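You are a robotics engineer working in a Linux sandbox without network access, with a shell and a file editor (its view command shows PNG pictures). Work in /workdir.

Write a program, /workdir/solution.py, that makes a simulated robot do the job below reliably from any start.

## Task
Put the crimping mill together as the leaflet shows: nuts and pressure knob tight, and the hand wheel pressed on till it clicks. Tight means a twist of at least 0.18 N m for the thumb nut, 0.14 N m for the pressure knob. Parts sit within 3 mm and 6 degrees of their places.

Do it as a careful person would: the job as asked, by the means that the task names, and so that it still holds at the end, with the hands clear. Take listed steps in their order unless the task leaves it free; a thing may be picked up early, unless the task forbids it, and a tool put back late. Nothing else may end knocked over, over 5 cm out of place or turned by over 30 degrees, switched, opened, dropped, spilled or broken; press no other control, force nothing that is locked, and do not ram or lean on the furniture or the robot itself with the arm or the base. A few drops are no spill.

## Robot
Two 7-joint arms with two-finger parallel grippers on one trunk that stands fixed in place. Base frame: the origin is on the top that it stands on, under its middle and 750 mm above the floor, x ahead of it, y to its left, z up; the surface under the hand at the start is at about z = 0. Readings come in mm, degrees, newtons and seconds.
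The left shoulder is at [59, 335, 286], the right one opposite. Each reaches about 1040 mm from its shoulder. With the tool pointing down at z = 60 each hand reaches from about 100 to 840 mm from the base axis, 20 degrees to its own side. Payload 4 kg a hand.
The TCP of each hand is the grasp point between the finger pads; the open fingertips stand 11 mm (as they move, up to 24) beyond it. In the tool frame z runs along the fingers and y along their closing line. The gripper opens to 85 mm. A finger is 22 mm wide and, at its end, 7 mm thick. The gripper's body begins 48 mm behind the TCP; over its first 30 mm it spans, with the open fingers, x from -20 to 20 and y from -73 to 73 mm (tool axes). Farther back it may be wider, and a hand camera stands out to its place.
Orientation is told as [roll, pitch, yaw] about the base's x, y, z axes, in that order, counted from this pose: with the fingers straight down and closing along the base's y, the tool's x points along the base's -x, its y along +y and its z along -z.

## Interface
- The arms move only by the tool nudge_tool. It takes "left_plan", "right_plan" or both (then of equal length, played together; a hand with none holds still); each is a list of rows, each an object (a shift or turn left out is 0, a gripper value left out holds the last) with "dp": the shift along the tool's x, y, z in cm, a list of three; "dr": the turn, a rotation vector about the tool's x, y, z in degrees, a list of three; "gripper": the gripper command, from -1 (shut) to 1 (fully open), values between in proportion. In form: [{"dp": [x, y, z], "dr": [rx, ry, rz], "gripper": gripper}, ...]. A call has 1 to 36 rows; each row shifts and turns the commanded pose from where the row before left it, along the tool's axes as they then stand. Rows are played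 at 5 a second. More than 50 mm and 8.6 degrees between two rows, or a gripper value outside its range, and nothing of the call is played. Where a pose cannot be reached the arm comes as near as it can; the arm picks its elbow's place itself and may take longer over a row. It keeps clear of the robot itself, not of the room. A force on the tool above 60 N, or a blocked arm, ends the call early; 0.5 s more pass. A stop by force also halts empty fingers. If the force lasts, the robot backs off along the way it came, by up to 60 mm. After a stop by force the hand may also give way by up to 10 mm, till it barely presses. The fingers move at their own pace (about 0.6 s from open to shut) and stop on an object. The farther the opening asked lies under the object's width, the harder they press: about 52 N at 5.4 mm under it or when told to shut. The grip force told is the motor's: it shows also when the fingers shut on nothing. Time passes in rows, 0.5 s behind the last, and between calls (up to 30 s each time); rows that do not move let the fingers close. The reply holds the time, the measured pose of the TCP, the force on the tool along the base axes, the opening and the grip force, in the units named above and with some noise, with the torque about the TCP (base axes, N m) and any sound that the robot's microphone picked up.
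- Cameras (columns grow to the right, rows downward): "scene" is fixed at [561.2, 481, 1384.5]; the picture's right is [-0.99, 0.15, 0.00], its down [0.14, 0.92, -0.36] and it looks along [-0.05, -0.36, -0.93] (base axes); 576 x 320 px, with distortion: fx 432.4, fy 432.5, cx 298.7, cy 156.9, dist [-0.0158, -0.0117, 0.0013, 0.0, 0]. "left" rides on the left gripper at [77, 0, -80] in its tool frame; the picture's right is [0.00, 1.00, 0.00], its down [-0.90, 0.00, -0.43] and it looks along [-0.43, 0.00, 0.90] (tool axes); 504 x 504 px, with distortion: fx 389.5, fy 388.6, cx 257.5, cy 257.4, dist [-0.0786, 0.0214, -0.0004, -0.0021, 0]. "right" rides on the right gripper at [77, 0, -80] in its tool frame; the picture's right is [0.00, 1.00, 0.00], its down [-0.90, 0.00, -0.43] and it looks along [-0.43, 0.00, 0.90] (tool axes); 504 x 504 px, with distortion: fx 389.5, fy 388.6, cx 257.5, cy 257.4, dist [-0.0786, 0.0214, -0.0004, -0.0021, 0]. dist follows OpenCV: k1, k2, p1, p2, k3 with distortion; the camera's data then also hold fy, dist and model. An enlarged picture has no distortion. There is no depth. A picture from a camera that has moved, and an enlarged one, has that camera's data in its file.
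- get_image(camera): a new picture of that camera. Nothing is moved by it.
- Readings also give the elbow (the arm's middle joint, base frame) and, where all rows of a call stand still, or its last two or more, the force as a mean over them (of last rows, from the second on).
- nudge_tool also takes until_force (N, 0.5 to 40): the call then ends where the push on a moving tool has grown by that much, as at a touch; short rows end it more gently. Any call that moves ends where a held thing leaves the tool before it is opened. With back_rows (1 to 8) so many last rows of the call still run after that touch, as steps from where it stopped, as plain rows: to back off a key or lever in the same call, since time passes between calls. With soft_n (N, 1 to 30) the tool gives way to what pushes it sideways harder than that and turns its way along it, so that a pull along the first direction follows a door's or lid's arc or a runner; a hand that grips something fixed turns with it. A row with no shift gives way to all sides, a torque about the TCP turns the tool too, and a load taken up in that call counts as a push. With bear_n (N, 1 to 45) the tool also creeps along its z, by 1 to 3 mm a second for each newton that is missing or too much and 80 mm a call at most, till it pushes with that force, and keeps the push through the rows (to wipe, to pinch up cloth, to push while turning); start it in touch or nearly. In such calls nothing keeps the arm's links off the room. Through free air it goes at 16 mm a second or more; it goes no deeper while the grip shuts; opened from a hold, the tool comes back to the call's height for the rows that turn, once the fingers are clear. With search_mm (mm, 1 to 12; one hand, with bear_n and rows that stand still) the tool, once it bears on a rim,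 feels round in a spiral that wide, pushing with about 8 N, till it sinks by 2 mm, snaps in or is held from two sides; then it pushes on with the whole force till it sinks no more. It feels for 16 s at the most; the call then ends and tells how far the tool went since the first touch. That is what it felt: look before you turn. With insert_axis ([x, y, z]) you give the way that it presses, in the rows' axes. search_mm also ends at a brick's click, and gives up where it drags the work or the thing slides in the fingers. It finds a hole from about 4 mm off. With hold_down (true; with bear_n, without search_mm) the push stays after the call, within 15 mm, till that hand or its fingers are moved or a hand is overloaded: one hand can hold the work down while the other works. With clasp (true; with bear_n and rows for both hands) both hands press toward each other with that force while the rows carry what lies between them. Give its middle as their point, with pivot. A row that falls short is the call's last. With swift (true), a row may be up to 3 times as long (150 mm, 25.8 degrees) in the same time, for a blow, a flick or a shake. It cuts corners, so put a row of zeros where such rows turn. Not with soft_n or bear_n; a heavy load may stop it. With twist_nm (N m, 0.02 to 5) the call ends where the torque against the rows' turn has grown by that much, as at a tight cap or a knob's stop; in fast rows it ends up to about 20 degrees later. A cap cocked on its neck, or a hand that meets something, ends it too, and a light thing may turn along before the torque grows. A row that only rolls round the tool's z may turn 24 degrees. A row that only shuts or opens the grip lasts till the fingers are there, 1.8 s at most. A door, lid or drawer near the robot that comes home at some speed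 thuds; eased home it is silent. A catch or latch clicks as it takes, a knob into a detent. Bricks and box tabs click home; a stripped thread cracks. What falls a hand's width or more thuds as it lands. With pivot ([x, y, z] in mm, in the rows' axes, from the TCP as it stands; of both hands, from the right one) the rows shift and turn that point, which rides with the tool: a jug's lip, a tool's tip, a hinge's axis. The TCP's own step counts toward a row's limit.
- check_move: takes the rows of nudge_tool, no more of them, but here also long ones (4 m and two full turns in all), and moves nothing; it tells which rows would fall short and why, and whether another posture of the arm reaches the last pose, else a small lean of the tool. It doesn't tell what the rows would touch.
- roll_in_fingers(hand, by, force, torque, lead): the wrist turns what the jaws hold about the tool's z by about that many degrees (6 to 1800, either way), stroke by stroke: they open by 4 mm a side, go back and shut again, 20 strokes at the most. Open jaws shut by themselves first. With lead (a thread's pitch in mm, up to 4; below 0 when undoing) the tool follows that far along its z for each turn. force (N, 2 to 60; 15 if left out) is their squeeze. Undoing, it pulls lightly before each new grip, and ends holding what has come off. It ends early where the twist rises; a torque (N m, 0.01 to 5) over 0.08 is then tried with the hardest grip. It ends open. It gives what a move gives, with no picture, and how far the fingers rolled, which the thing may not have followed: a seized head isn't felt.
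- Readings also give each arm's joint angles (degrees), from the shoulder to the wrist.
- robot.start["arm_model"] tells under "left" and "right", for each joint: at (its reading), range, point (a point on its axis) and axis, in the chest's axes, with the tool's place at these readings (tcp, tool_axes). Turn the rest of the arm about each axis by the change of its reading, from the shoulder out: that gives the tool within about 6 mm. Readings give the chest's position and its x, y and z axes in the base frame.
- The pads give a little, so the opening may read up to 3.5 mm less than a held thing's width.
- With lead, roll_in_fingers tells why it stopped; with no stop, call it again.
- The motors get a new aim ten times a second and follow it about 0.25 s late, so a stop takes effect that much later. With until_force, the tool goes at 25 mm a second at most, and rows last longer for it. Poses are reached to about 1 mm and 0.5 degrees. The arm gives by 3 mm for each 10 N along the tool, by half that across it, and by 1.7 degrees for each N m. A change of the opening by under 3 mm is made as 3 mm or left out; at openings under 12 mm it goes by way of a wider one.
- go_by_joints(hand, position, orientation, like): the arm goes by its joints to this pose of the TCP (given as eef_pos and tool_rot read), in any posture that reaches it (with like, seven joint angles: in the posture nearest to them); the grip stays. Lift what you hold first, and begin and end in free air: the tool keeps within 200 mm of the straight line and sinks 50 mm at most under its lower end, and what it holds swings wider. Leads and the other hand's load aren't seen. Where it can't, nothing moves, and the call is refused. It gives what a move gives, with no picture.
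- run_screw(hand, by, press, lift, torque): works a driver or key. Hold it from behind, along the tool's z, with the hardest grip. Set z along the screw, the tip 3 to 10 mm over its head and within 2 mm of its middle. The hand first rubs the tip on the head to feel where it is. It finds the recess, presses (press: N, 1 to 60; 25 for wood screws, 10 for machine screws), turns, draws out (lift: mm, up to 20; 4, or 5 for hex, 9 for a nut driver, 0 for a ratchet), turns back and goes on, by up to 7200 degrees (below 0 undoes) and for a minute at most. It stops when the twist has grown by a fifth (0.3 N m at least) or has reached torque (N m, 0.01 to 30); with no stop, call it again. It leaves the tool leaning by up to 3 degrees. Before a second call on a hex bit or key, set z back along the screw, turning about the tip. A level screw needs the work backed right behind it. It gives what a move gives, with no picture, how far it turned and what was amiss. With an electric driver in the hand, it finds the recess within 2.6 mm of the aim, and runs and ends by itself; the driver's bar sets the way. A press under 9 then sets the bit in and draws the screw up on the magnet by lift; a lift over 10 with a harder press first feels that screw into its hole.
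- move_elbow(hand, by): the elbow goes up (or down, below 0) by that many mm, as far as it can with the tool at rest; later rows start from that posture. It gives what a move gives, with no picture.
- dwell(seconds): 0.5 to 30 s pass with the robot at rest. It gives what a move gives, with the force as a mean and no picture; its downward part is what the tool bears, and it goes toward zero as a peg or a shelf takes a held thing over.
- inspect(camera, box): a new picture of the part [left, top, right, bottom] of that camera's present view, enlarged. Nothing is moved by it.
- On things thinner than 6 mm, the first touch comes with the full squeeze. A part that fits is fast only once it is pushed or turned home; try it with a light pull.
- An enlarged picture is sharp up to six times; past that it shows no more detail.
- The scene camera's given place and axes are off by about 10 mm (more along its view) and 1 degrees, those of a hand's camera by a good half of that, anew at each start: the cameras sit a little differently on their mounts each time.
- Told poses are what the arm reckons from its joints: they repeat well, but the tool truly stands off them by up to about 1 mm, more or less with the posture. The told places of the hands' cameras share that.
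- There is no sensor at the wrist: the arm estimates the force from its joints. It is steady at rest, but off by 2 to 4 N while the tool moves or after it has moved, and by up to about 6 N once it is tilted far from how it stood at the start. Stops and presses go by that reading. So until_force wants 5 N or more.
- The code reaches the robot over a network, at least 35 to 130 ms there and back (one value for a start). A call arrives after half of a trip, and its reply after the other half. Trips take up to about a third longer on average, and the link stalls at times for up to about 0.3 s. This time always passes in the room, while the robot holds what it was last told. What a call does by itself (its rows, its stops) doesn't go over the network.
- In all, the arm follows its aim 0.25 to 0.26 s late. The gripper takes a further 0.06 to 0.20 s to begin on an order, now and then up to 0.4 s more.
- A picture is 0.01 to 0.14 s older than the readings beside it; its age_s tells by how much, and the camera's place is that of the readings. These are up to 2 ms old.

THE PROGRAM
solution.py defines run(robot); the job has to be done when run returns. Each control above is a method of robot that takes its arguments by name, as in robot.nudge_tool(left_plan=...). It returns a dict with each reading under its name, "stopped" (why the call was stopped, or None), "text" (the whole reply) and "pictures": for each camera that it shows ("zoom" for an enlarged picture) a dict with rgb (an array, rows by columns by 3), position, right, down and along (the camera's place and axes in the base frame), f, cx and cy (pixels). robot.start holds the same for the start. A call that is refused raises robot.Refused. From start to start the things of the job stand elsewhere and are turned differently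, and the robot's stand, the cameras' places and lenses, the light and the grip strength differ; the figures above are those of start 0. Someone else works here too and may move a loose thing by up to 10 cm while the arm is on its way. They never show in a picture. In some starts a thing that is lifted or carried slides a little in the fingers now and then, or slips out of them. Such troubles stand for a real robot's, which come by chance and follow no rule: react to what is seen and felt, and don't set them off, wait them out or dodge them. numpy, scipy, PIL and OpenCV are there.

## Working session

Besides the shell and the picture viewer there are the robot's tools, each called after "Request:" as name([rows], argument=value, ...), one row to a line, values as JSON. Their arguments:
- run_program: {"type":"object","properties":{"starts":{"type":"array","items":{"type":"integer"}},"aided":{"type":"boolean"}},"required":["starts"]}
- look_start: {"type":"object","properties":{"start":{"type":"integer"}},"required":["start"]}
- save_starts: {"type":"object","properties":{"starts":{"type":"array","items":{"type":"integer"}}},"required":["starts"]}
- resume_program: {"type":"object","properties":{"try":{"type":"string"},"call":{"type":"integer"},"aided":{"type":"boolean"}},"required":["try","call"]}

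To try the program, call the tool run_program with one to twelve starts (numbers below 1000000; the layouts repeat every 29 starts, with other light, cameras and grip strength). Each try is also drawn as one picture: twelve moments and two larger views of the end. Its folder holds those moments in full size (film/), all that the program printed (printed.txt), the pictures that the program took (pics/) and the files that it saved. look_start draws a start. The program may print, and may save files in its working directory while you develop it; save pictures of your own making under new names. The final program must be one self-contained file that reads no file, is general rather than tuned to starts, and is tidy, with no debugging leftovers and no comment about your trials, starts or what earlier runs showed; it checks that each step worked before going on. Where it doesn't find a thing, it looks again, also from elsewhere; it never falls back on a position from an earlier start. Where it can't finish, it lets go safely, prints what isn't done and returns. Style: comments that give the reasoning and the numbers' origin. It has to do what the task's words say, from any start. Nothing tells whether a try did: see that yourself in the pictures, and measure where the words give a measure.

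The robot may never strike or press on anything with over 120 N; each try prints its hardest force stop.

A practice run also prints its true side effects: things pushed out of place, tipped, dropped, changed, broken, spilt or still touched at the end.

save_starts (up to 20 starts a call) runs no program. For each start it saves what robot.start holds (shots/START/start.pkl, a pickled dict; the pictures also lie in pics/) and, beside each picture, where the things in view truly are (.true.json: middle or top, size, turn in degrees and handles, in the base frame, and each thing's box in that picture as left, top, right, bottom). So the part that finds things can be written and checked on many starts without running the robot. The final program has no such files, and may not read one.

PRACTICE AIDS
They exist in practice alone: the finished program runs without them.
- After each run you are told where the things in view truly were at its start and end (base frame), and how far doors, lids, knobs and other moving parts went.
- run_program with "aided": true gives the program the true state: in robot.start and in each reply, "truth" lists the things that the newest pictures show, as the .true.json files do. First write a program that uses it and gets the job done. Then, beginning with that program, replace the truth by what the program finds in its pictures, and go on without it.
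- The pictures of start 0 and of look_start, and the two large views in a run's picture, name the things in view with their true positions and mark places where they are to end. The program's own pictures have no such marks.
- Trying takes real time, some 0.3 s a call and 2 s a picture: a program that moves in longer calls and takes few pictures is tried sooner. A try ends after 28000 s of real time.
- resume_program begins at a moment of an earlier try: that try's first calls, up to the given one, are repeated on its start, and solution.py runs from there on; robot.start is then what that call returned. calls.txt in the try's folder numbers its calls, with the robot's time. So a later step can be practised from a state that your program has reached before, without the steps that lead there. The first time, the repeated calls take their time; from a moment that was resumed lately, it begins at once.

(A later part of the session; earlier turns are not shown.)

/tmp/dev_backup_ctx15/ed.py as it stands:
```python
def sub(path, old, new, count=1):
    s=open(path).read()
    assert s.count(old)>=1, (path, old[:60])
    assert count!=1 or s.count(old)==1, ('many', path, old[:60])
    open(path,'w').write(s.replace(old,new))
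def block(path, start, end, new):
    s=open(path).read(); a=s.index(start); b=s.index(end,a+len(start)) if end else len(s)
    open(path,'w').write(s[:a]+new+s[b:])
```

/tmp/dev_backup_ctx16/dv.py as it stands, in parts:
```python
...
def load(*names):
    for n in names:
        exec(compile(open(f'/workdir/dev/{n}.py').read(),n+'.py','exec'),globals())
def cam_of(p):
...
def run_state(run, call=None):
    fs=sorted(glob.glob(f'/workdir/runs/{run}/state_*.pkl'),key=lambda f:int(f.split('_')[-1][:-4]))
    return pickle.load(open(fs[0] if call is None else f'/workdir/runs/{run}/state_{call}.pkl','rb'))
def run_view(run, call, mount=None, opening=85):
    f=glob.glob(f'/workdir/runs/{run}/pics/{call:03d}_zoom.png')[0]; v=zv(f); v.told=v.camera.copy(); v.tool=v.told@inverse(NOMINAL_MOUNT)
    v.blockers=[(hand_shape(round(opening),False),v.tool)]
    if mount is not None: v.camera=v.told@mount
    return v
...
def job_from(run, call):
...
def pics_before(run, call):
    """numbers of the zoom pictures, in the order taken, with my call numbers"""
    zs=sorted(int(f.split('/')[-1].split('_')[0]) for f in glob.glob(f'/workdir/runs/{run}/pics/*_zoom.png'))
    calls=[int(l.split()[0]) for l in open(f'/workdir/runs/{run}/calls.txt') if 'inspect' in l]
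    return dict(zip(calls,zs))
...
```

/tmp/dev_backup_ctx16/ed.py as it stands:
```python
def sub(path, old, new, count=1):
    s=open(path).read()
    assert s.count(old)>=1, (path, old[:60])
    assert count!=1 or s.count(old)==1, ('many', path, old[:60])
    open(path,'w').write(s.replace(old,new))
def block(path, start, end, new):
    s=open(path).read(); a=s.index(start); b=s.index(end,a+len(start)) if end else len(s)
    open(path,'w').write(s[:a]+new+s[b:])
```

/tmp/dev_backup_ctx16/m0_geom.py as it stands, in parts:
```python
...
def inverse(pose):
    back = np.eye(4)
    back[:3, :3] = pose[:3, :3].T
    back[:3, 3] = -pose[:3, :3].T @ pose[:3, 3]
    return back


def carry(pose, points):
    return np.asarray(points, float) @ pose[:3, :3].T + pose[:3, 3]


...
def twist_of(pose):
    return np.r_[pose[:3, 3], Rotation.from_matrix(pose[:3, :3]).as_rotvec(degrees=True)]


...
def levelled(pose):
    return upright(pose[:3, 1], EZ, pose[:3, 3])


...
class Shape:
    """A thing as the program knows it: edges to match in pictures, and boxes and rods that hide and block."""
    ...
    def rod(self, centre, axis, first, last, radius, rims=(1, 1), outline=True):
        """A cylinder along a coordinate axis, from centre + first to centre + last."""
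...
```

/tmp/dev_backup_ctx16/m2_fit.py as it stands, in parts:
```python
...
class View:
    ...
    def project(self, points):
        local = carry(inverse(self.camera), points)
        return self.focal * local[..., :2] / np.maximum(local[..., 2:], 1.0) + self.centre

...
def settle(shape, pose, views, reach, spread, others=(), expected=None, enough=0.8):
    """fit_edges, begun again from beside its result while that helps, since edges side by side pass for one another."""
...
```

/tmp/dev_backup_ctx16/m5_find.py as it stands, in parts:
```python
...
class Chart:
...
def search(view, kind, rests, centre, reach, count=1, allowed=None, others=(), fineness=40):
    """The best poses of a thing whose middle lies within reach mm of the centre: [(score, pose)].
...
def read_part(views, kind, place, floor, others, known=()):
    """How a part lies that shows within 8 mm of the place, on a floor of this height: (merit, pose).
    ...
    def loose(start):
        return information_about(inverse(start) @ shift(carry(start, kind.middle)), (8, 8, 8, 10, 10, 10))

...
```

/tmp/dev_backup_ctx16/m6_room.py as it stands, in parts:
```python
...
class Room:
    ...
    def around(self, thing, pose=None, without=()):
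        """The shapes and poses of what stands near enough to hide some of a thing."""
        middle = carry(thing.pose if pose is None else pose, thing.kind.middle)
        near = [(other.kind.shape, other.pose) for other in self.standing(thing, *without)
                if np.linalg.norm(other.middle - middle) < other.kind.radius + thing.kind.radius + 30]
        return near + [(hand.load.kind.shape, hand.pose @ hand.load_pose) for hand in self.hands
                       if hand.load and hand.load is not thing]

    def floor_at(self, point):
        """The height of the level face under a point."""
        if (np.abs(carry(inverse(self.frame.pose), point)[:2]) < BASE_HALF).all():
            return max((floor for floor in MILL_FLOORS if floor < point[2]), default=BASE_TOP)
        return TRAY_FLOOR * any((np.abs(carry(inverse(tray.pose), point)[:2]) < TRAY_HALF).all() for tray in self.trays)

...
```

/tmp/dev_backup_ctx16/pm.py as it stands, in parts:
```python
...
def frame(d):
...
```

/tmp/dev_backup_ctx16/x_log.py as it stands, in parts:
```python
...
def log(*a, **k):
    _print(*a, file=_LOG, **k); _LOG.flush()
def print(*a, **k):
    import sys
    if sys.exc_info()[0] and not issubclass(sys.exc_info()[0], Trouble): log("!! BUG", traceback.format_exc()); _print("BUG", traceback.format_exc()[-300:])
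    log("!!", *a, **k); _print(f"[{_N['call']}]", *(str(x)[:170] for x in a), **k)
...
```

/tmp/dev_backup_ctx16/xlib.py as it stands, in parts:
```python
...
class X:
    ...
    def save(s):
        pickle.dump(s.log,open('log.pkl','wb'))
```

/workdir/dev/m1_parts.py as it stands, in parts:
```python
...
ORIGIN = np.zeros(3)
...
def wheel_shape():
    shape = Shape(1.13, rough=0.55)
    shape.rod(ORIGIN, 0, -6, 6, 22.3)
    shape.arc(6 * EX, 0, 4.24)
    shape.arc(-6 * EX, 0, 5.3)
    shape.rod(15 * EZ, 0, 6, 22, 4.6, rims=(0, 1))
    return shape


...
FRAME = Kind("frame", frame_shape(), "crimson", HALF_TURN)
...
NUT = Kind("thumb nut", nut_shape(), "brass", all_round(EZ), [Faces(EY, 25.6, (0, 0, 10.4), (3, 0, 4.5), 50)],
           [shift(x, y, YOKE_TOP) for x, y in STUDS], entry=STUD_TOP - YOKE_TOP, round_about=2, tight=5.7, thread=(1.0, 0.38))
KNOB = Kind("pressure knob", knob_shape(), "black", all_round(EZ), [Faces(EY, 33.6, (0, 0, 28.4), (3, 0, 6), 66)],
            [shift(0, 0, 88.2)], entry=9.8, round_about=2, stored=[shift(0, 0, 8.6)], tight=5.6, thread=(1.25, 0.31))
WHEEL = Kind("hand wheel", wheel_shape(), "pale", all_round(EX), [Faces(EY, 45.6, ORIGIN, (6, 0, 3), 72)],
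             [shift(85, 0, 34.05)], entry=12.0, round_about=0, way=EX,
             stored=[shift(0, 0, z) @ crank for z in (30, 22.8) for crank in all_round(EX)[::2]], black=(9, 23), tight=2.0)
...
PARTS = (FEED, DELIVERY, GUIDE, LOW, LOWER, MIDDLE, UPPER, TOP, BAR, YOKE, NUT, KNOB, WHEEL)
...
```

```bash
cd /workdir/dev; export OMP_NUM_THREADS=1; cat > t21.py <<'EOF'
from dv import *
import dv, re, os, collections
res=collections.defaultdict(list)
names={k.name.replace(' ',''):k for k in PARTS}
print([len(k.rests) for k in (NUT,KNOB,WHEEL)])
for run in sorted(os.path.basename(d) for d in glob.glob(f'/workdir/runs/03[78]_start*')):
    R=f'/workdir/runs/{run}'
    pb=pics_before(run,0); L=[l for l in open(f'{R}/log.txt') if l.startswith('      #')]
    states=[int(f.split('_')[-1][:-4]) for f in glob.glob(f'{R}/state_*.pkl')]
    for e in sorted(glob.glob(f'{R}/s*_exam*.jpg')):
        call=int(os.path.basename(e)[1:5]); nm=os.path.basename(e)[10:-4]; kind=names[nm]
        if kind not in (NUT,KNOB,WHEEL): continue
        job=job_from(run,max(s for s in states if s<call))
        cs=[c for c in pb if c<=call][-2:]
        line=[l for l in L if int(l.split()[0][1:])<call][-1]
        hand=job.hands[0 if line.split()[4]=='l' else 1]
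        views=[run_view(run,pb[c],hand.mount) for c in cs]
        w=job.loose(kind)
        if not w: continue
        w=min(w,key=lambda t:np.linalg.norm(views[-1].project(t.middle)-252))
        sc,pose=read_part(views,kind,w.middle,job.floor_at(w.middle),job.around(w),[w.pose])
        if sc>.5: res[nm].append((sc,carry(pose,kind.middle)[2]))
for k,v in res.items(): v=np.array(v); print(f'{k:14s} n {len(v):3d} merit {np.percentile(v[:,0],[0,10,50,90])} z {np.percentile(v[:,1],[25,50,75])}')
EOF
cp t21.py /tmp/dev_backup_ctx16/; sed -i "s#/workdir/dev/{n}.py#/tmp/dev_backup_ctx16/{n}.py#" /tmp/dev_backup_ctx16/dv.py; (cd /tmp/dev_backup_ctx16; timeout 550 python3 t21.py > /tmp/a.txt 2>&1 &) ; timeout 550 python3 t21.py; sleep 15; echo old; cat /tmp/a.txt
```

```text
[4, 4, 3]
thumbnut       n  33 merit [0.76 0.84 0.88 0.92] z [ 7.17 11.63 12.13]
pressureknob   n  17 merit [0.89 0.91 0.93 0.97] z [17.44 18.04 22.33]
handwheel      n  17 merit [0.67 0.76 0.82 0.84] z [30.96 31.06 31.36]
old
[4, 4, 3]
thumbnut       n  33 merit [0.78 0.84 0.88 0.93] z [ 7.19 11.66 12.35]
pressureknob   n  17 merit [0.88 0.9  0.93 0.98] z [17.32 17.83 22.11]
handwheel      n  17 merit [0.7  0.79 0.88 0.9 ] z [30.48 30.92 31.25]
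```

```bash
cd /workdir/dev; export OMP_NUM_THREADS=1; cat > _e.py <<'EOF'
from ed import *
sub('m1_parts.py','''    shape = Shape(1.13, rough=0.55)
    shape.rod(ORIGIN, 0, -6, 6, 22.3)''','''    shape = Shape(1.13, rough=0.7)
    shape.rod(ORIGIN, 0, -6, 6, 22.3)''')
EOF
python3 _e.py; (timeout 550 python3 t20.py '03[5678]' handwheel > /tmp/a.txt 2>&1 &) ; timeout 550 python3 t21.py; sleep 15; cat /tmp/a.txt
```

```text
[4, 4, 3]
thumbnut       n  33 merit [0.76 0.84 0.88 0.92] z [ 7.17 11.63 12.13]
pressureknob   n  17 merit [0.89 0.91 0.93 0.97] z [17.44 18.04 22.33]
handwheel      n  17 merit [0.72 0.83 0.89 0.92] z [30.87 31.03 31.37]
handwheel      n  28 median   1.0 q [0.05 0.58 1.43 2.61]
```

```bash
cd /workdir/dev; grep -n "def match_frame" -B12 -A62 m6_room.py; cd ../runs; grep -v '^      #' 038_start222/log.txt | cut -c1-150 | grep -B14 '== pressure knob at call 633'; grep -h "frame True" 03[4-8]_start*/log.txt | awk '{s=int($4*20)/20; h[s]++} END{for(k in h) print k, h[k]}' | sort -n
```

```text
155-                self.move_frame(min(either, key=lambda pose: apart(pose, before)[1]))
156-                if self.match_frame(views).support > 0.55:      # the yoke has the frame's colour, and matches up to 0.45
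157-                    return
158-                self.move_frame(before)
159-                self.frame = known
160-        raise Trouble("the frame isn't seen anywhere")
161-
162-    def sight_frame(self, views):
163-        """Takes the frame's pose afresh from these pictures; False if they show that it isn't where it stood."""
164-        fit = self.match_frame(views)
165-        return fit.support > 0.5 or fit.count < 40
166-
167:    def match_frame(self, views):
168-        """The frame's Fit near its known pose, which is taken over if the pictures bear it out."""
169-        def match(shape, others):
170-            return settle(shape, self.frame.pose, views, 4, (3, 3, 1, 0.1, 0.1, 2), others, levelled(self.frame.pose), 0.6)
171-
172-        fit = match(FRAME.shape, self.around(self.frame))
173-        # Where little of the frame shows, its parts have to bear it out. They have play, so they give a rougher pose.
174-        if self.fitted() and (fit.count < 100 or fit.support <= 0.5):
175-            whole = match(self.mill().shape, self.around(self.frame, without=self.fitted()))
176-            fit = fit if min(fit.support, whole.support) > 0.5 and apart(fit.pose, whole.pose)[0] < 4 else whole
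177-        if fit.support > 0.5:
178-            self.move_frame(fit.pose)
179-        return fit
180-
181-    def calibrate(self, hand, distance, count):
182-        """Finds how the camera truly sits on the hand: seen from all sides, the frame must stand at one place."""
183-        self.make_way_for(hand)
184-        poses, costs = self.viewpoints(hand, self.frame.middle, (distance,))
185-        steep = (poses @ NOMINAL_MOUNT)[:, 2, 2] < -0.65
186-        poses, costs, chosen = poses[steep], costs[steep], []
187-        if len(poses) < count:
188-            raise Trouble(f"the {hand.side} camera can't be brought over the frame")
189-        for _ in range(count):      # each one as unlike the others as can be, in its turn and in its tilt
190-            unlike = [0.15 * apart_in_turn(pose, poses) + 57 * np.linalg.norm(poses[:, 2, :3] - pose[2, :3], axis=1)
191-                      for pose in chosen]
192-            chosen.append(poses[np.argmax(np.min(unlike, axis=0, initial=90) - 8 * costs)])
193-        views = []
194-        for goal in sorted(chosen, key=lambda pose: hand.outward * -wrist_roll(pose, hand.forearms(wrist_of(pose)))):
195-            hand.travel(goal, self.relief())
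196-            views.append(hand.look(self.frame.middle, 270))
197-        for reach in (40, 10, 5):
198-            self.fit_mount(hand, views, reach)
199-
200-    def fit_mount(self, hand, views, reach):
201-        """Brings the camera's mount and the frame's pose into line with views that are off by reach mm at most."""
202-        known = self.frame.pose
203-        heights = [shift(0, 0, known[2, 3] + z * reach / 3) for z in (-1, 0, 1)]
204-        fits = [recognise([view], FRAME, heights, known[:3, 3], reach, (10, 10, 10, 2, 2, 3),
205-                          lambda pose: apart(pose, known)[1] < 25) for view in views]
206-        good = [(view, fit) for view, fit in zip(views, fits) if fit.support > max(0.4, 0.7 * max(f.support for f in fits))]
207-        if len(good) < 3:
208-            raise Trouble(f"the {hand.side} camera shows the frame in only {len(good)} pictures")
209-        # Beside what the picture leaves open, the arm's told pose is off by about 0.3 mm and 0.1 degrees.
210-        weights = [np.linalg.cholesky(np.linalg.inv(np.linalg.inv(fit.information) + np.diag([0.09] * 3 + [0.01] * 3))).T
211-                   for _, fit in good]
212-        sights = [(view.told, inverse(view.camera) @ fit.pose) for view, fit in good]
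213-
214-        def misses(x):
215-            mount, frame = small_move(x[:6]), known @ small_move(x[6:])
216-            each = [weight @ twist_of(inverse(frame) @ told @ mount @ seen) for weight, (told, seen) in zip(weights, sights)]
217-            # The frame stands level on the table; without that, its height would pass for the camera's.
218-            return np.concatenate([*each, x[:6] / (6, 6, 6, 0.6, 0.6, 0.6), frame[2, [0, 1, 3]] / (0.001, 0.001, 0.3)])
219-
220-        found = least_squares(misses, np.r_[twist_of(hand.mount), np.zeros(6)], loss="soft_l1", f_scale=2).x
221-        hand.mount = small_move(found[:6])
222-        self.move_frame(levelled(known @ small_move(found[6:])))
223-        for view in views:
224-            view.camera = view.told @ hand.mount
225-
226-    # -------- leaflet, trays and parts
227-    def find_leaflet(self, hand):
228-        """The leaflet is what the hands could knock over. It faces the frame, so it is sought from over the frame."""
229-        centre = self.frame.pose[:3, 3]
   seat thumb nut off [-0.07  0.22 -0.14  0.72  0.73  0.  ] 6 [(0.9, 268, 98.4), (0.9, 268, 97.4), (0.35, 266, 106.3)]
== thumb nut at call 582 t 1042.0 real 2384 cpu 353
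   read thumb nut merit 0.93 at [167.5 319.1   8.3] tilt 0 moved [ 2.35 -3.48  1.45  0.04  0.11  0.  ]
   plan thumb nut  left cost 5.2 drop 0.0 tilt 35 lean 35 hold 1.00 w 25.6
   load firm 0.92 n 294 slid 0.93  moved [ 0.18 -0.28  0.09  0.27 -0.49 -0.19]
   frame True sup 0.79 n 57 moved [-1.12  3.03  0.43  0.03  0.1   0.42]
   load firm 0.93 n 294 slid 0.93  moved [-0.    0.03  0.05  0.04  0.08 -0.03]
   frame True sup 0.77 n 34 moved [-0.08  0.04 -0.05 -0.   -0.   -0.01]
   inserted [ 0.26 -0.14  7.43 -0.19  0.13  0.09]
   frame True sup 0.94 n 71 moved [ 2.42  0.05  0.7   0.01 -0.   -0.45]
   turned True [  -0.44   -1.84    1.2     0.41   -0.21 -162.66]
   frame True sup 0.88 n 384 moved [-1.58 -0.94  0.27  0.15 -0.04 -0.36]
   frame True sup 0.91 n 423 moved [ 0.16  0.18 -1.09 -0.11  0.07  0.19]
   seat thumb nut off [ 0.46 -0.67 -0.34 -0.19  0.1  -0.  ] 12 [(0.72, 536, 97.4), (0.71, 536, 97.4), (0.29, 534, 106.2)]
== pressure knob at call 633 t 1292.7 real 2911 cpu 363
0 17
0.55 3
0.6 9
0.65 10
0.7 32
0.75 81
0.8 359
0.85 989
0.9 940
0.95 298
1 115
```

```bash
cd /workdir/dev; export OMP_NUM_THREADS=1; cat > t22.py <<'EOF'
# frame fits at the first load views of each step: settle with enough 0.6 against 0.8
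from dv import *
import dv, re, os
for run in sorted(os.path.basename(d) for d in glob.glob(f'../runs/{sys.argv[1]}_start*')):
    R=f'../runs/{run}'
    if not os.path.isdir(R+'/pics'): continue
    pb=pics_before(run,0); A=open(R+'/log.txt').read().split('\n')
    states=[int(f.split('_')[-1][:-4]) for f in glob.glob(R+'/state_*.pkl')]
    loads=[int(os.path.basename(f)[1:5]) for f in sorted(glob.glob(R+'/s*_load.jpg'))]
    done=set()
    for i,l in enumerate(A):
        if l.startswith('   frame') and A[i-1].startswith('   load') and float(l.split()[3])<0.8:
            last=[x for x in A[:i] if x.startswith('      #')][-1]; c=int(last.split()[0][1:])+2
            if c not in loads: continue
            st=max(s for s in states if s<c)
            if st in done: continue
            done.add(st)
            job=job_from(run,st); hand=job.hands[0 if last.split()[4]=='l' else 1]; w=float(re.search(r' w=(\S+)',last)[1])
            vs=[run_view(run,pb[k],hand.mount,w) for k in (c-1,c)]
            o=job.around(job.frame); P=job.frame.pose
            a,b=(settle(FRAME.shape,P,vs,4,(3,3,1,.1,.1,2),o,levelled(P),e) for e in (.6,.8))
            print(run,c,[x for x in A[:i] if x.startswith('==')][-1][3:15],f'n {a.count} {a.support:.2f} -> {b.support:.2f}',twist_of(inverse(P)@a.pose)[[0,1,2,5]],twist_of(inverse(a.pose)@b.pose)[[0,1,2,5]] if b.support>a.support else '',flush=True)
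EOF
(timeout 550 python3 t22.py '03[56]' > /tmp/a.txt 2>&1 &) ; timeout 550 python3 t22.py '03[78]'; sleep 10; cat /tmp/a.txt
```

```text
037_start184 213 low bearing  n 732 0.62 -> 0.62 [ 0.37 -0.28 -0.2   0.01] 
037_start189 331 middle beari n 325 0.69 -> 0.72 [-0.32  1.56 -0.5  -0.19] [-0.02  0.06 -0.36 -0.02]
037_start189 438 top bearing  n 376 0.45 -> 0.45 [ 0.64 -2.62  0.93  0.33] 
037_start190 163 paper guide  n 339 0.75 -> 0.75 [ 0.18  0.14 -0.02  0.11] 
037_start195 420 middle beari n 326 0.66 -> 0.66 [-0.1   0.11 -0.29 -0.02] 
038_start210 616 top bearing  n 496 0.67 -> 0.67 [ 0.31 -1.19  0.1  -0.01] 
038_start210 705 thumb nut at n 153 0.64 -> 0.64 [ 0.02  3.62  0.05 -0.02] 
038_start211 741 thumb nut at n 341 0.68 -> 0.68 [0.12 0.27 0.39 0.23] 
038_start213 301 low bearing  n 585 0.62 -> 0.62 [ 0.75  0.13 -0.13  0.11] 
038_start219 469 top bearing  n 388 0.58 -> 0.58 [ 0.13 -0.37 -0.13  0.  ] 
038_start220 633 thumb nut at n 394 0.78 -> 0.78 [-0.05  0.25  0.11 -0.03] 
038_start220 683 thumb nut at n 152 0.75 -> 0.79 [ 0.02 -0.35 -0.02 -0.03] [-0.01 -0.03  0.06 -0.01]
038_start222 561 thumb nut at n 331 0.69 -> 0.69 [ 0.15  0.07  0.32 -0.05] 
038_start222 600 thumb nut at n 57 0.79 -> 0.83 [-1.12  3.03  0.43  0.42] [0.02 0.03 0.06 0.02]
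038_start222 656 pressure kno n 142 0.64 -> 0.95 [ 0.01  0.52 -0.25  0.03] [ 0.2  -3.27  0.02 -0.21]
035_start162 355 low bearing  n 657 0.73 -> 0.73 [ 0.34 -1.7  -0.05  0.1 ] 
035_start170 151 paper guide  n 414 0.80 -> 0.80 [-1.53 -0.41 -0.3   0.2 ] 
035_start171 144 delivery tab n 970 0.58 -> 0.58 [ 0.04 -0.36  0.09 -0.03] 
035_start172 639 thumb nut at n 258 0.79 -> 0.79 [ 0.98 -0.25 -0.42  0.07] 
035_start173 140 delivery tab n 841 0.54 -> 0.54 [-0.35  0.56 -0.74  0.09] 
035_start194 670 thumb nut at n 128 0.79 -> 0.79 [-0.86 -0.27 -0.38 -0.02] 
036_start174 205 paper guide  n 165 0.72 -> 0.79 [-1.22  0.81 -0.87  0.21] [ 1.13 -0.94  0.7  -0.17]
036_start174 251 low bearing  n 519 0.61 -> 0.63 [ 0.92 -1.19  0.24  0.05] [ 0.   -0.01 -0.07  0.01]
036_start174 329 middle beari n 440 0.48 -> 0.48 [-0.12 -0.27 -0.11 -0.01] 
036_start175 479 thumb nut at n 136 0.78 -> 0.78 [-0.01  0.34  0.09  0.11] 
036_start178 584 top bearing  n 369 0.52 -> 0.52 [ 0.18 -0.74 -0.07  0.08] 
036_start179 611 hand wheel a n 0 0.00 -> 0.00 [0. 0. 0. 0.] 
036_start182 627 thumb nut at n 296 0.65 -> 0.65 [-0.1   0.19  0.77  0.04] 
```

```bash
cd /workdir/dev; export OMP_NUM_THREADS=1; grep -n "settle(" m*.py | cut -c1-170; cat > _e.py <<'EOF'
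from ed import *
sub('m6_room.py','others, levelled(self.frame.pose), 0.6)','others, levelled(self.frame.pose))')
EOF
python3 _e.py; cat m9_run.py; sed -n 1,32p m0_geom.py; cat build.py
```

```text
m2_fit.py:152:def settle(shape, pose, views, reach, spread, others=(), expected=None, enough=0.8):
m5_find.py:118:    return max((settle(kind.shape, pose, views, max(3, kind.radius / 20), spread, others)
m5_find.py:201:    best = [settle(kind.shape, pose, views, rough, loose(pose), others) for _, pose in sorted(fits, key=lambda fit: -fit[0])[:4]]
m6_room.py:170:            return settle(shape, self.frame.pose, views, 4, (3, 3, 1, 0.1, 0.1, 2), others, levelled(self.frame.pose), 0.6)
m6_room.py:241:                    self.leaflet = Thing(LEAFLET, settle(LEAFLET.shape, pose, views, 8, (8, 3, 1, 0.2, 0.2, 1)).pose)
m6_room.py:268:                          settle(BARE_TRAY.shape, fit.pose, views, 10, ON_TABLE), key=lambda fit: fit.support)
m6_room.py:285:        pose = settle(tray.kind.shape, tray.pose, views, 8, ON_TABLE, self.scenery(), enough=1).pose
def run(robot):
    job = Job(robot)
    for step in (job.assemble, job.withdraw):
        try:
            step()
        except Exception as trouble:    # whatever it was, the hands still have to let go and get clear
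            print(f"Stopped: {trouble}.")
    missing = [kind.name for kind in PARTS for _ in job.free_seats(kind)]
    print(f"Not fitted: {', '.join(missing)}." if missing else "The mill is put together.")
import contextlib
import copy
import functools
import itertools

import cv2
import numpy as np
from scipy.optimize import least_squares
from scipy.spatial import ConvexHull
from scipy.spatial.transform import Rotation

# ---------------------------------------------------------------- poses (4x4, mm, degrees)
EX, EY, EZ = np.eye(3)


def turn(axis, degrees):
    """The pose that turns about an axis through the origin."""
    pose = np.eye(4)
    pose[:3, :3] = cv2.Rodrigues(unit(axis) * np.radians(degrees))[0]
    return pose


def shift(*xyz):
    pose = np.eye(4)
    pose[:3, 3] = np.ravel(xyz)
    return pose


def inverse(pose):
    back = np.eye(4)
    back[:3, :3] = pose[:3, :3].T
    back[:3, 3] = -pose[:3, :3].T @ pose[:3, 3]
import sys,glob,os
os.chdir('/workdir/dev')
mods=sorted(glob.glob('m[0-8]_*.py'))
tail=sys.argv[1:] or ['m9_run.py']
open('/workdir/solution.py','w').write(''.join(open(m).read() for m in mods+tail).rstrip()+'\n')
```

```bash
cd /workdir/dev; export OMP_NUM_THREADS=1; python3 - <<'EOF'
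s=open('m0_geom.py').read()
doc='''"""Puts the crimping mill together in the leaflet's order.

Nothing is known beforehand but the shapes of the kit. The frame is found in the scene picture, the hand cameras are
calibrated on it, and the trays are searched for the parts. Each part is then looked at closely, gripped, lined up by
sight, fed into its seat under a force limit and looked at again there. Nuts and knob are turned till the twist rises
past their measure, and the wheel is pressed on till its click is heard, while the other hand holds the mill down.
A step that goes wrong raises Trouble; the hands are then emptied, what is missing is sought, and the step is begun anew.
"""
'''
if not s.startswith('"""'): open('m0_geom.py','w').write(doc+s)
EOF
python3 build.py; cd /workdir; python3 -c "
import solution; print('ok', solution.run)"; awk 'length>130' solution.py | wc -l; grep -n -i "trial\|start [0-9]\|run [0-9]\|debug\|pickle\|open(" solution.py | head; grep -n "print(" solution.py; grep -n "thread=" solution.py; cp solution.py /tmp/final_ctx16a.py
```

```text
ok <function run at 0x7f201d723880>
0
2454:                print(f"Trying again: {trouble}.")
2584:                print(f"Trying again: {trouble}.")
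2605:            print(f"Stopped: {trouble}.")
2607:    print(f"Not fitted: {', '.join(missing)}." if missing else "The mill is put together.")
516:                 stored=(), black=(0, 0), tight=0.0, thread=None):
622:           [shift(x, y, YOKE_TOP) for x, y in STUDS], entry=STUD_TOP - YOKE_TOP, round_about=2, tight=5.7, thread=(1.0, 0.38))
624:            [shift(0, 0, 88.2)], entry=9.8, round_about=2, stored=[shift(0, 0, 8.6)], tight=5.6, thread=(1.25, 0.31))
```

Request:
run_program(starts=[255,256,257,258,259,260,261,262])

```text
start 255: the program ran to its end; ended at 1515 s after 723 calls; force stops 0; side effects: none; picture: runs/039_start255/film.png
truly, at the start (base frame, mm): mill frame middle [582.0, -20.0, 55.0], turned 129.0 degrees; low bearing middle [678.0, -260.0, 11.0], turned 22.0 degrees; low bearing middle [574.0, -221.0, 11.0], turned -173.0 degrees; middle bearing middle [647.0, -306.0, 19.0], turned 76.0 degrees; middle bearing middle [572.0, -294.0, 19.0], turned 86.0 degrees; top bearing middle [637.0, -365.0, 14.0], turned 76.0 degrees; top bearing middle [629.0, -235.0, 14.0], turned -66.0 degrees; lower roller middle [494.0, -283.0, 25.0], turned 171.0 degrees; upper roller middle [426.0, -283.0, 25.0], turned 171.0 degrees; pressure bar middle [487.0, 207.0, 18.0], turned 89.0 degrees; top yoke middle [412.0, 208.0, 18.0], turned 89.0 degrees; feed table middle [562.0, 201.0, 25.0], turned 89.0 degrees; delivery table middle [630.0, 199.0, 25.0], turned 89.0 degrees; paper guide middle [536.0, -438.0, 10.0], turned 81.0 degrees; paper guide middle [558.0, -419.0, 16.0], turned 81.0 degrees; thumb nut middle [537.0, 402.0, 8.0], turned -111.0 degrees
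truly, at the end (base frame, mm): mill frame middle [582.0, -20.0, 55.0], turned 129.0 degrees; low bearing middle [620.0, -66.0, 28.0], turned -51.0 degrees; low bearing middle [544.0, 27.0, 28.0], turned -52.0 degrees; middle bearing middle [544.0, 27.0, 48.0], turned 129.0 degrees; top bearing middle [544.0, 27.0, 71.0], turned -51.0 degrees; lower roller middle [581.0, -18.0, 34.0], turned -141.0 degrees; upper roller middle [587.0, -24.0, 61.0], turned -141.0 degrees; pressure bar middle [583.0, -20.0, 84.0], turned -51.0 degrees; top yoke middle [583.0, -20.0, 94.0], turned 129.0 degrees; feed table middle [622.0, 13.0, 26.0], turned 129.0 degrees; delivery table middle [542.0, -53.0, 26.0], turned 129.0 degrees; paper guide middle [640.0, -3.0, 51.0], turned -51.0 degrees; paper guide middle [610.0, 34.0, 51.0], turned 129.0 degrees; thumb nut middle [605.0, -79.0, 105.0], turned 41.0 degrees; thumb nut middle [560.0, 39.0, 105.0], turned -143.0 degrees; pressure knob middle [583.0, -20.0, 106.0], turned -137.0 degrees
Trying again: the low bearing has left the fingers.
The mill is put together.

start 256: the program ran to its end; ended at 1614 s after 744 calls; force stops 0; side effects: none; picture: runs/039_start256/film.png
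truly, at the start (base frame, mm): mill frame middle [436.0, 57.0, 55.0], turned -175.0 degrees; low bearing middle [336.0, -178.0, 11.0], turned 12.0 degrees; low bearing middle [311.0, -118.0, 11.0], turned 56.0 degrees; middle bearing middle [214.0, -240.0, 19.0], turned 125.0 degrees; middle bearing middle [273.0, -165.0, 19.0], turned 56.0 degrees; top bearing middle [322.0, -264.0, 14.0], turned 8.0 degrees; top bearing middle [388.0, -211.0, 16.0], turned -128.0 degrees; lower roller middle [211.0, -116.0, 25.0], turned 141.0 degrees; upper roller middle [152.0, -82.0, 25.0], turned 141.0 degrees; pressure bar middle [617.0, 239.0, 18.0], turned 42.0 degrees; top yoke middle [567.0, 295.0, 18.0], turned 42.0 degrees; feed table middle [758.0, 378.0, 20.0], turned 133.0 degrees; delivery table middle [709.0, 130.0, 25.0], turned 42.0 degrees; paper guide middle [376.0, -129.0, 15.0], turned 108.0 degrees; paper guide middle [162.0, -309.0, 4.0], turned -145.0 degrees; thumb nut middle [830.0, 231.0, 13.0], turned 63.0 degrees
truly, at the end (base frame, mm): mill frame middle [436.0, 57.0, 55.0], turned -175.0 degrees; low bearing middle [376.0, 51.0, 28.0], turned 5.0 degrees; middle bearing middle [376.0, 51.0, 48.0], turned 5.0 degrees; top bearing middle [376.0, 52.0, 71.0], turned -176.0 degrees; lower roller middle [433.0, 56.0, 34.0], turned -85.0 degrees; upper roller middle [442.0, 57.0, 61.0], turned -85.0 degrees; pressure bar middle [436.0, 57.0, 84.0], turned -175.0 degrees; top yoke middle [436.0, 56.0, 94.0], turned 5.0 degrees; feed table middle [431.0, 108.0, 26.0], turned -175.0 degrees; delivery table middle [440.0, 5.0, 26.0], turned 5.0 degrees; paper guide middle [455.0, 113.0, 51.0], turned -175.0 degrees; paper guide middle [407.0, 110.0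, 51.0], turned -175.0 degrees; thumb nut middle [497.0, 42.0, 105.0], turned 69.0 degrees; thumb nut middle [374.0, 71.0, 105.0], turned -121.0 degrees; pressure knob middle [436.0, 56.0, 106.0], turned 145.0 degrees; hand wheel middle [344.0, 48.0, 34.0], turned -85.0 degrees
The mill is put together.

start 257: the program ran to its end; ended at 1570 s after 763 calls; force stops 0; side effects: none; picture: runs/039_start257/film.png
truly, at the start (base frame, mm): mill frame middle [493.0, -50.0, 55.0], turned -39.0 degrees; low bearing middle [557.0, -217.0, 11.0], turned -46.0 degrees; low bearing middle [602.0, -211.0, 11.0], turned 179.0 degrees; middle bearing middle [563.0, -289.0, 19.0], turned 133.0 degrees; middle bearing middle [495.0, -262.0, 19.0], turned 120.0 degrees; top bearing middle [587.0, -360.0, 14.0], turned 85.0 degrees; top bearing middle [511.0, -384.0, 14.0], turned 125.0 degrees; lower roller middle [433.0, -301.0, 25.0], turned 180.0 degrees; upper roller middle [366.0, -312.0, 25.0], turned 180.0 degrees; pressure bar middle [447.0, 199.0, 18.0], turned 87.0 degrees; top yoke middle [372.0, 203.0, 18.0], turned 87.0 degrees; feed table middle [546.0, 344.0, 23.0], turned -98.0 degrees; delivery table middle [589.0, 186.0, 25.0], turned 87.0 degrees; paper guide middle [657.0, -456.0, 4.0], turned -7.0 degrees; paper guide middle [489.0, -497.0, 10.0], turned 50.0 degrees; thumb nut middle [463.0, 407.0, 8.0], turned 27.0 degrees
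truly, at the end (base frame, mm): mill frame middle [493.0, -50.0, 55.0], turned -39.0 degrees; middle bearing middle [447.0, -12.0, 48.0], turned 141.0 degrees; top bearing middle [447.0, -12.0, 71.0], turned 141.0 degrees; lower roller middle [491.0, -48.0, 34.0], turned -129.0 degrees; upper roller middle [499.0, -54.0, 61.0], turned -129.0 degrees; pressure bar middle [493.0, -49.0, 84.0], turned -39.0 degrees; top yoke middle [493.0, -50.0, 94.0], turned 141.0 degrees; feed table middle [526.0, -9.0, 26.0], turned 141.0 degrees; delivery table middle [460.0, -90.0, 26.0], turned 141.0 degrees; paper guide middle [547.0, -22.0, 51.0], turned -39.0 degrees; paper guide middle [510.0, 8.0, 51.0], turned 141.0 degrees; thumb nut middle [459.0, 4.0, 105.0], turned 115.0 degrees; thumb nut middle [527.0, -103.0, 105.0], turned 96.0 degrees; pressure knob middle [493.0, -50.0, 106.0], turned -54.0 degrees; hand wheel middle [421.0, 8.0, 34.0], turned 51.0 degrees
The mill is put together.

start 258: the program ran to its end; ended at 1593 s after 777 calls; force stops 0; side effects: none; picture: runs/039_start258/film.png
truly, at the start (base frame, mm): mill frame middle [437.0, -33.0, 55.0], turned 46.0 degrees; low bearing middle [673.0, -254.0, 11.0], turned -167.0 degrees; low bearing middle [627.0, -237.0, 11.0], turned -130.0 degrees; middle bearing middle [627.0, -163.0, 19.0], turned -74.0 degrees; middle bearing middle [505.0, -215.0, 14.0], turned 134.0 degrees; top bearing middle [782.0, -220.0, 14.0], turned 120.0 degrees; top bearing middle [686.0, -162.0, 14.0], turned 41.0 degrees; lower roller middle [626.0, -310.0, 25.0], turned -129.0 degrees; upper roller middle [592.0, -369.0, 25.0], turned -129.0 degrees; pressure bar middle [238.0, 96.0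, 18.0], turned 133.0 degrees; top yoke middle [183.0, 45.0, 18.0], turned 133.0 degrees; feed table middle [297.0, 143.0, 25.0], turned 133.0 degrees; delivery table middle [347.0, 189.0, 25.0], turned 133.0 degrees; paper guide middle [682.0, -76.0, 4.0], turned 73.0 degrees; paper guide middle [796.0, -334.0, 10.0], turned -39.0 degrees; thumb nut middle [22.0, 175.0, 8.0], turned 38.0 degrees
truly, at the end (base frame, mm): mill frame middle [437.0, -33.0, 55.0], turned 46.0 degrees; low bearing middle [395.0, -77.0, 28.0], turned -134.0 degrees; middle bearing middle [478.0, 11.0, 48.0], turned -134.0 degrees; middle bearing middle [395.0, -77.0, 48.0], turned 47.0 degrees; top bearing middle [395.0, -76.0, 71.0], turned -134.0 degrees; lower roller middle [435.0, -35.0, 34.0], turned -44.0 degrees; upper roller middle [442.0, -27.0, 61.0], turned -43.0 degrees; pressure bar middle [437.0, -33.0, 84.0], turned 46.0 degrees; top yoke middle [436.0, -33.0, 94.0], turned 46.0 degrees; feed table middle [399.0, 3.0, 26.0], turned -134.0 degrees; delivery table middle [474.0, -69.0, 26.0], turned 47.0 degrees; paper guide middle [414.0, 22.0, 51.0], turned 47.0 degrees; paper guide middle [381.0, -13.0, 51.0], turned 46.0 degrees; thumb nut middle [493.0, -4.0, 105.0], turned -163.0 degrees; thumb nut middle [381.0, -63.0, 105.0], turned -121.0 degrees; pressure knob middle [436.0, -33.0, 106.0], turned -135.0 degrees
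The mill is put together.

start 259: the simulator could not run this start; take another

start 260: the program ran to its end; ended at 1694 s after 801 calls; force stops 0; side effects: none; picture: runs/039_start260/film.png
truly, at the start (base frame, mm): mill frame middle [490.0, -128.0, 55.0], turned 176.0 degrees; low bearing middle [595.0, -300.0, 11.0], turned 10.0 degrees; low bearing middle [544.0, -284.0, 11.0], turned -148.0 degrees; middle bearing middle [700.0, -367.0, 14.0], turned -6.0 degrees; middle bearing middle [623.0, -264.0, 19.0], turned 17.0 degrees; top bearing middle [694.0, -268.0, 9.0], turned 20.0 degrees; top bearing middle [541.0, -452.0, 14.0], turned 33.0 degrees; lower roller middle [476.0, -352.0, 25.0], turned -178.0 degrees; upper roller middle [410.0, -365.0, 25.0], turned -178.0 degrees; pressure bar middle [504.0, 160.0, 18.0], turned 90.0 degrees; top yoke middle [429.0, 160.0, 18.0], turned 90.0 degrees; feed table middle [578.0, 198.0, 25.0], turned 91.0 degrees; delivery table middle [647.0, 155.0, 25.0], turned 90.0 degrees; paper guide middle [582.0, -438.0, 15.0], turned 162.0 degrees; paper guide middle [642.0, -354.0, 15.0], turned -152.0 degrees; thumb nut middle [679.0, 329.0, 14.0], turned 124.0 degrees
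truly, at the end (base frame, mm): mill frame middle [490.0, -129.0, 55.0], turned 176.0 degrees; low bearing middle [430.0, -124.0, 28.0], turned -4.0 degrees; middle bearing middle [430.0, -124.0, 48.0], turned 176.0 degrees; top bearing middle [430.0, -124.0, 71.0], turned 176.0 degrees; lower roller middle [488.0, -128.0, 34.0], turned -94.0 degrees; upper roller middle [497.0, -129.0, 61.0], turned -94.0 degrees; pressure bar middle [490.0, -128.0, 84.0], turned 176.0 degrees; top yoke middle [490.0, -128.0, 94.0], turned -4.0 degrees; feed table middle [494.0, -76.0, 26.0], turned 176.0 degrees; delivery table middle [487.0, -180.0, 26.0], turned -4.0 degrees; paper guide middle [518.0, -75.0, 51.0], turned -4.0 degrees; paper guide middle [470.0, -71.0, 51.0], turned 176.0 degrees; thumb nut middle [432.0, -104.0, 105.0], turned 30.0 degrees; thumb nut middle [548.0, -153.0, 105.0], turned 177.0 degrees; pressure knob middle [490.0, -128.0, 106.0], turned -149.0 degrees; hand wheel middle [398.0, -121.0, 34.0], turned 86.0 degrees
Trying again: the feed table has left the fingers.
Trying again: the top bearing has left the fingers.
Trying again: the mill can't be held down.
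The mill is put together.

start 261: the program ran to its end; ended at 1591 s after 736 calls; force stops 0; side effects: none; picture: runs/039_start261/film.png
truly, at the start (base frame, mm): mill frame middle [434.0, -98.0, 55.0], turned 158.0 degrees; low bearing middle [667.0, -142.0, 11.0], turned -153.0 degrees; low bearing middle [603.0, -192.0, 11.0], turned 96.0 degrees; middle bearing middle [771.0, -179.0, 19.0], turned -14.0 degrees; middle bearing middle [604.0, -124.0, 19.0], turned -136.0 degrees; top bearing middle [687.0, -96.0, 14.0], turned 91.0 degrees; top bearing middle [712.0, -240.0, 14.0], turned -44.0 degrees; lower roller middle [615.0, -276.0, 25.0], turned -135.0 degrees; upper roller middle [576.0, -332.0, 25.0], turned -135.0 degrees; pressure bar middle [246.0, 107.0, 18.0], turned 133.0 degrees; top yoke middle [190.0, 56.0, 18.0], turned 133.0 degrees; feed table middle [304.0, 154.0, 25.0], turned 133.0 degrees; delivery table middle [354.0, 200.0, 25.0], turned 133.0 degrees; paper guide middle [880.0, -252.0, 10.0], turned -32.0 degrees; paper guide middle [763.0, -261.0, 15.0], turned -57.0 degrees; thumb nut middle [307.0, 266.0, 13.0], turned 157.0 degrees
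truly, at the end (base frame, mm): mill frame middle [434.0, -98.0, 55.0], turned 158.0 degrees; low bearing middle [378.0, -75.0, 28.0], turned -22.0 degrees; low bearing middle [490.0, -121.0, 28.0], turned 158.0 degrees; middle bearing middle [490.0, -121.0, 48.0], turned -22.0 degrees; middle bearing middle [379.0, -75.0, 48.0], turned 158.0 degrees; top bearing middle [490.0, -121.0, 71.0], turned 158.0 degrees; top bearing middle [379.0, -75.0, 71.0], turned -22.0 degrees; lower roller middle [432.0, -97.0, 34.0], turned -112.0 degrees; upper roller middle [441.0, -100.0, 61.0], turned -112.0 degrees; pressure bar middle [434.0, -98.0, 84.0], turned -22.0 degrees; top yoke middle [434.0, -97.0, 94.0], turned 158.0 degrees; feed table middle [454.0, -49.0, 26.0], turned 158.0 degrees; delivery table middle [414.0, -146.0, 26.0], turned 158.0 degrees; paper guide middle [477.0, -56.0, 51.0], turned -22.0 degrees; paper guide middle [433.0, -37.0, 51.0], turned -22.0 degrees; thumb nut middle [482.0, -139.0, 105.0], turned -177.0 degrees
The mill is put together.

start 262: the program ran to its end; ended at 1545 s after 745 calls; force stops 0; side effects: none; picture: runs/039_start262/film.png
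truly, at the start (base frame, mm): mill frame middle [445.0, -24.0, 55.0], turned 99.0 degrees; low bearing middle [591.0, -267.0, 11.0], turned -167.0 degrees; low bearing middle [467.0, -308.0, 11.0], turned 78.0 degrees; middle bearing middle [537.0, -270.0, 19.0], turned -97.0 degrees; middle bearing middle [592.0, -316.0, 19.0], turned 13.0 degrees; top bearing middle [570.0, -416.0, 14.0], turned -52.0 degrees; top bearing middle [515.0, -401.0, 14.0], turned 102.0 degrees; lower roller middle [429.0, -352.0, 25.0], turned -173.0 degrees; upper roller middle [364.0, -371.0, 25.0], turned -173.0 degrees; pressure bar middle [454.0, 210.0, 18.0], turned 90.0 degrees; top yoke middle [379.0, 210.0, 18.0], turned 90.0 degrees; feed table middle [529.0, 205.0, 25.0], turned 90.0 degrees; delivery table middle [597.0, 205.0, 25.0], turned 90.0 degrees; paper guide middle [550.0, -351.0, 15.0], turned -24.0 degrees; paper guide middle [594.0, -480.0, 10.0], turned -83.0 degrees; thumb nut middle [506.0, 288.0, 13.0], turned 1.0 degrees
truly, at the end (base frame, mm): mill frame middle [445.0, -24.0, 55.0], turned 100.0 degrees; low bearing middle [456.0, -83.0, 28.0], turned 100.0 degrees; middle bearing middle [456.0, -83.0, 48.0], turned 100.0 degrees; top bearing middle [455.0, -83.0, 71.0], turned 99.0 degrees; lower roller middle [446.0, -26.0, 34.0], turned 10.0 degrees; upper roller middle [444.0, -17.0, 61.0], turned -171.0 degrees; pressure bar middle [446.0, -24.0, 84.0], turned -80.0 degrees; top yoke middle [446.0, -24.0, 94.0], turned 100.0 degrees; feed table middle [394.0, -33.0, 26.0], turned -80.0 degrees; delivery table middle [497.0, -16.0, 26.0], turned 100.0 degrees; paper guide middle [395.0, -57.0, 51.0], turned 100.0 degrees; paper guide middle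 [387.0, -10.0, 51.0], turned -80.0 degrees; thumb nut middle [436.0, -86.0, 105.0], turned 38.0 degrees; thumb nut middle [455.0, 39.0, 105.0], turned 175.0 degrees; pressure knob middle [446.0, -24.0, 106.0], turned -91.0 degrees; hand wheel middle [461.0, -115.0, 34.0], turned 10.0 degrees
The mill is put together.
```

```bash
cd /workdir; cmp solution.py /tmp/final_ctx16a.py && echo same; cd runs; python3 -c "
from PIL import Image
import glob
fs=sorted(glob.glob('039_start*/film.png')); print(fs)
Image.open(fs[0]).save('/tmp/v.png')
"; for d in 039_start*; do echo $d $(grep -c . $d/calls.txt) ; done; tail -25 039_start260/calls.txt | cut -c1-120 | head -5
```

```text
same
['039_start255/film.png', '039_start256/film.png', '039_start257/film.png', '039_start258/film.png', '039_start260/film.png', '039_start261/film.png', '039_start262/film.png']
039_start255 723
039_start256 744
039_start257 763
039_start258 777
039_start260 801
039_start261 736
039_start262 745
777 1659.4 s nudge_tool
778 1660.6 s nudge_tool
779 1661.7 s nudge_tool
780 1662.9 s nudge_tool
781 1664.1 s nudge_tool
```

View /workdir/runs/039_start261/film.png

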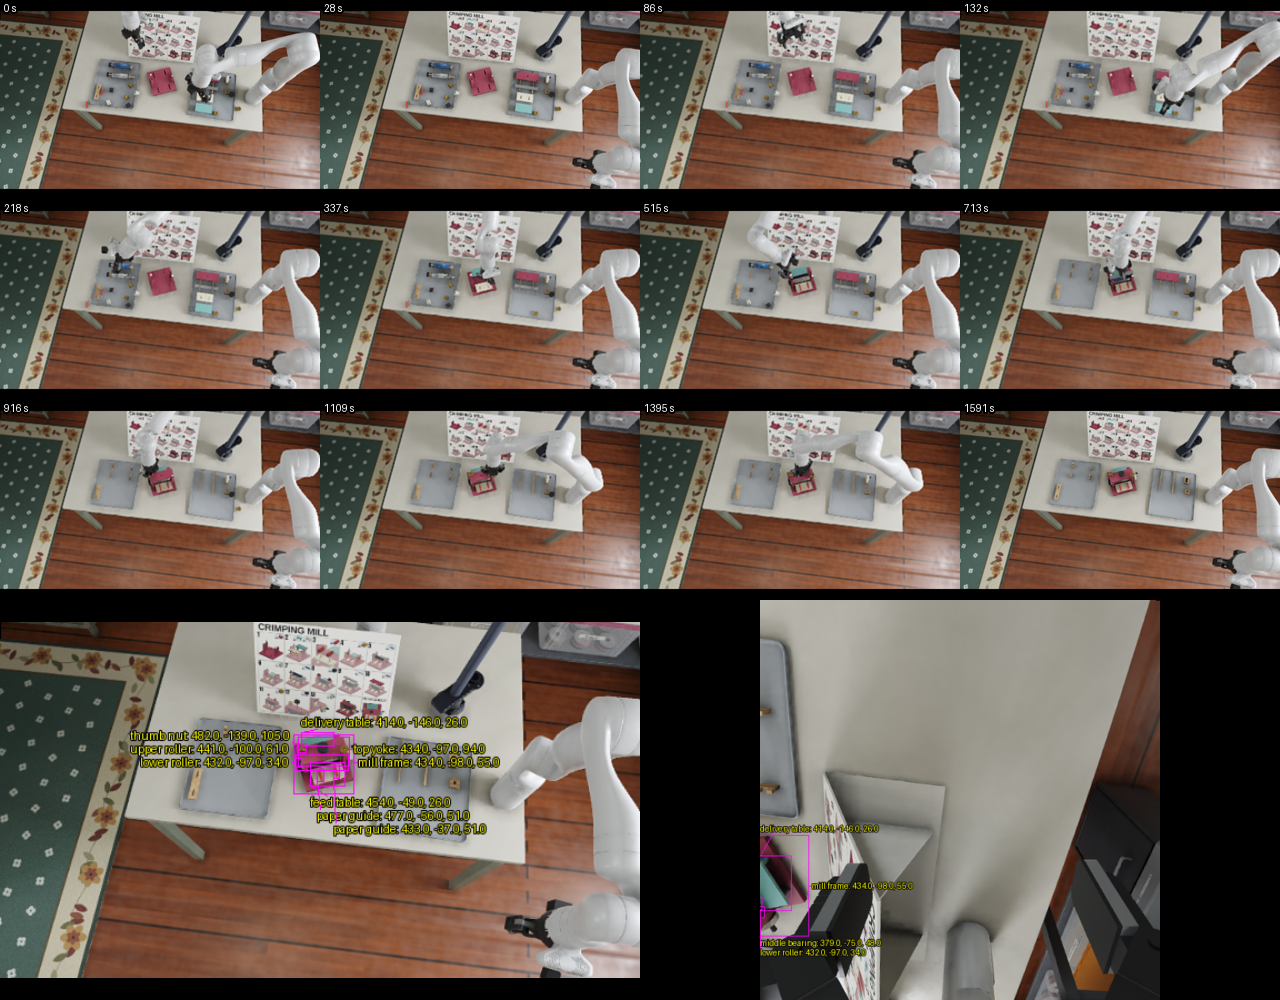

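```bash
cd /workdir/runs; cat > /workdir/dev/t23.py <<'EOF'
import glob, sys, json, cv2, numpy as np
rows=[]
for d in sorted(glob.glob(sys.argv[1])):
    zs=sorted(glob.glob(d+'/pics/*_zoom.png'),key=lambda f:int(f.split('/')[-1].split('_')[0]))
    wide=[f for f in zs if json.load(open(f[:-4]+'.json'))['f']<400]
    a=cv2.resize(cv2.imread(wide[-2]),(320,320),interpolation=cv2.INTER_AREA)
    end=cv2.imread(sorted(glob.glob(d+'/film/*.png'))[-1])
    hsv=cv2.cvtColor(end,cv2.COLOR_BGR2HSV); first=cv2.imread(sorted(glob.glob(d+'/film/*.png'))[1])
    b=cv2.resize(end,(512,320),interpolation=cv2.INTER_AREA)[:,96:416]
    cv2.putText(a,d[-3:],(5,22),0,.8,(0,255,0),2); rows.append(np.hstack([a,b]))
while len(rows)%2: rows.append(rows[0]*0)
cv2.imwrite('/tmp/v.png',np.vstack([np.hstack(rows[i:i+2]) for i in range(0,len(rows),2)]))
EOF
python3 /workdir/dev/t23.py '039_start*'
```

```text
(no output)
```

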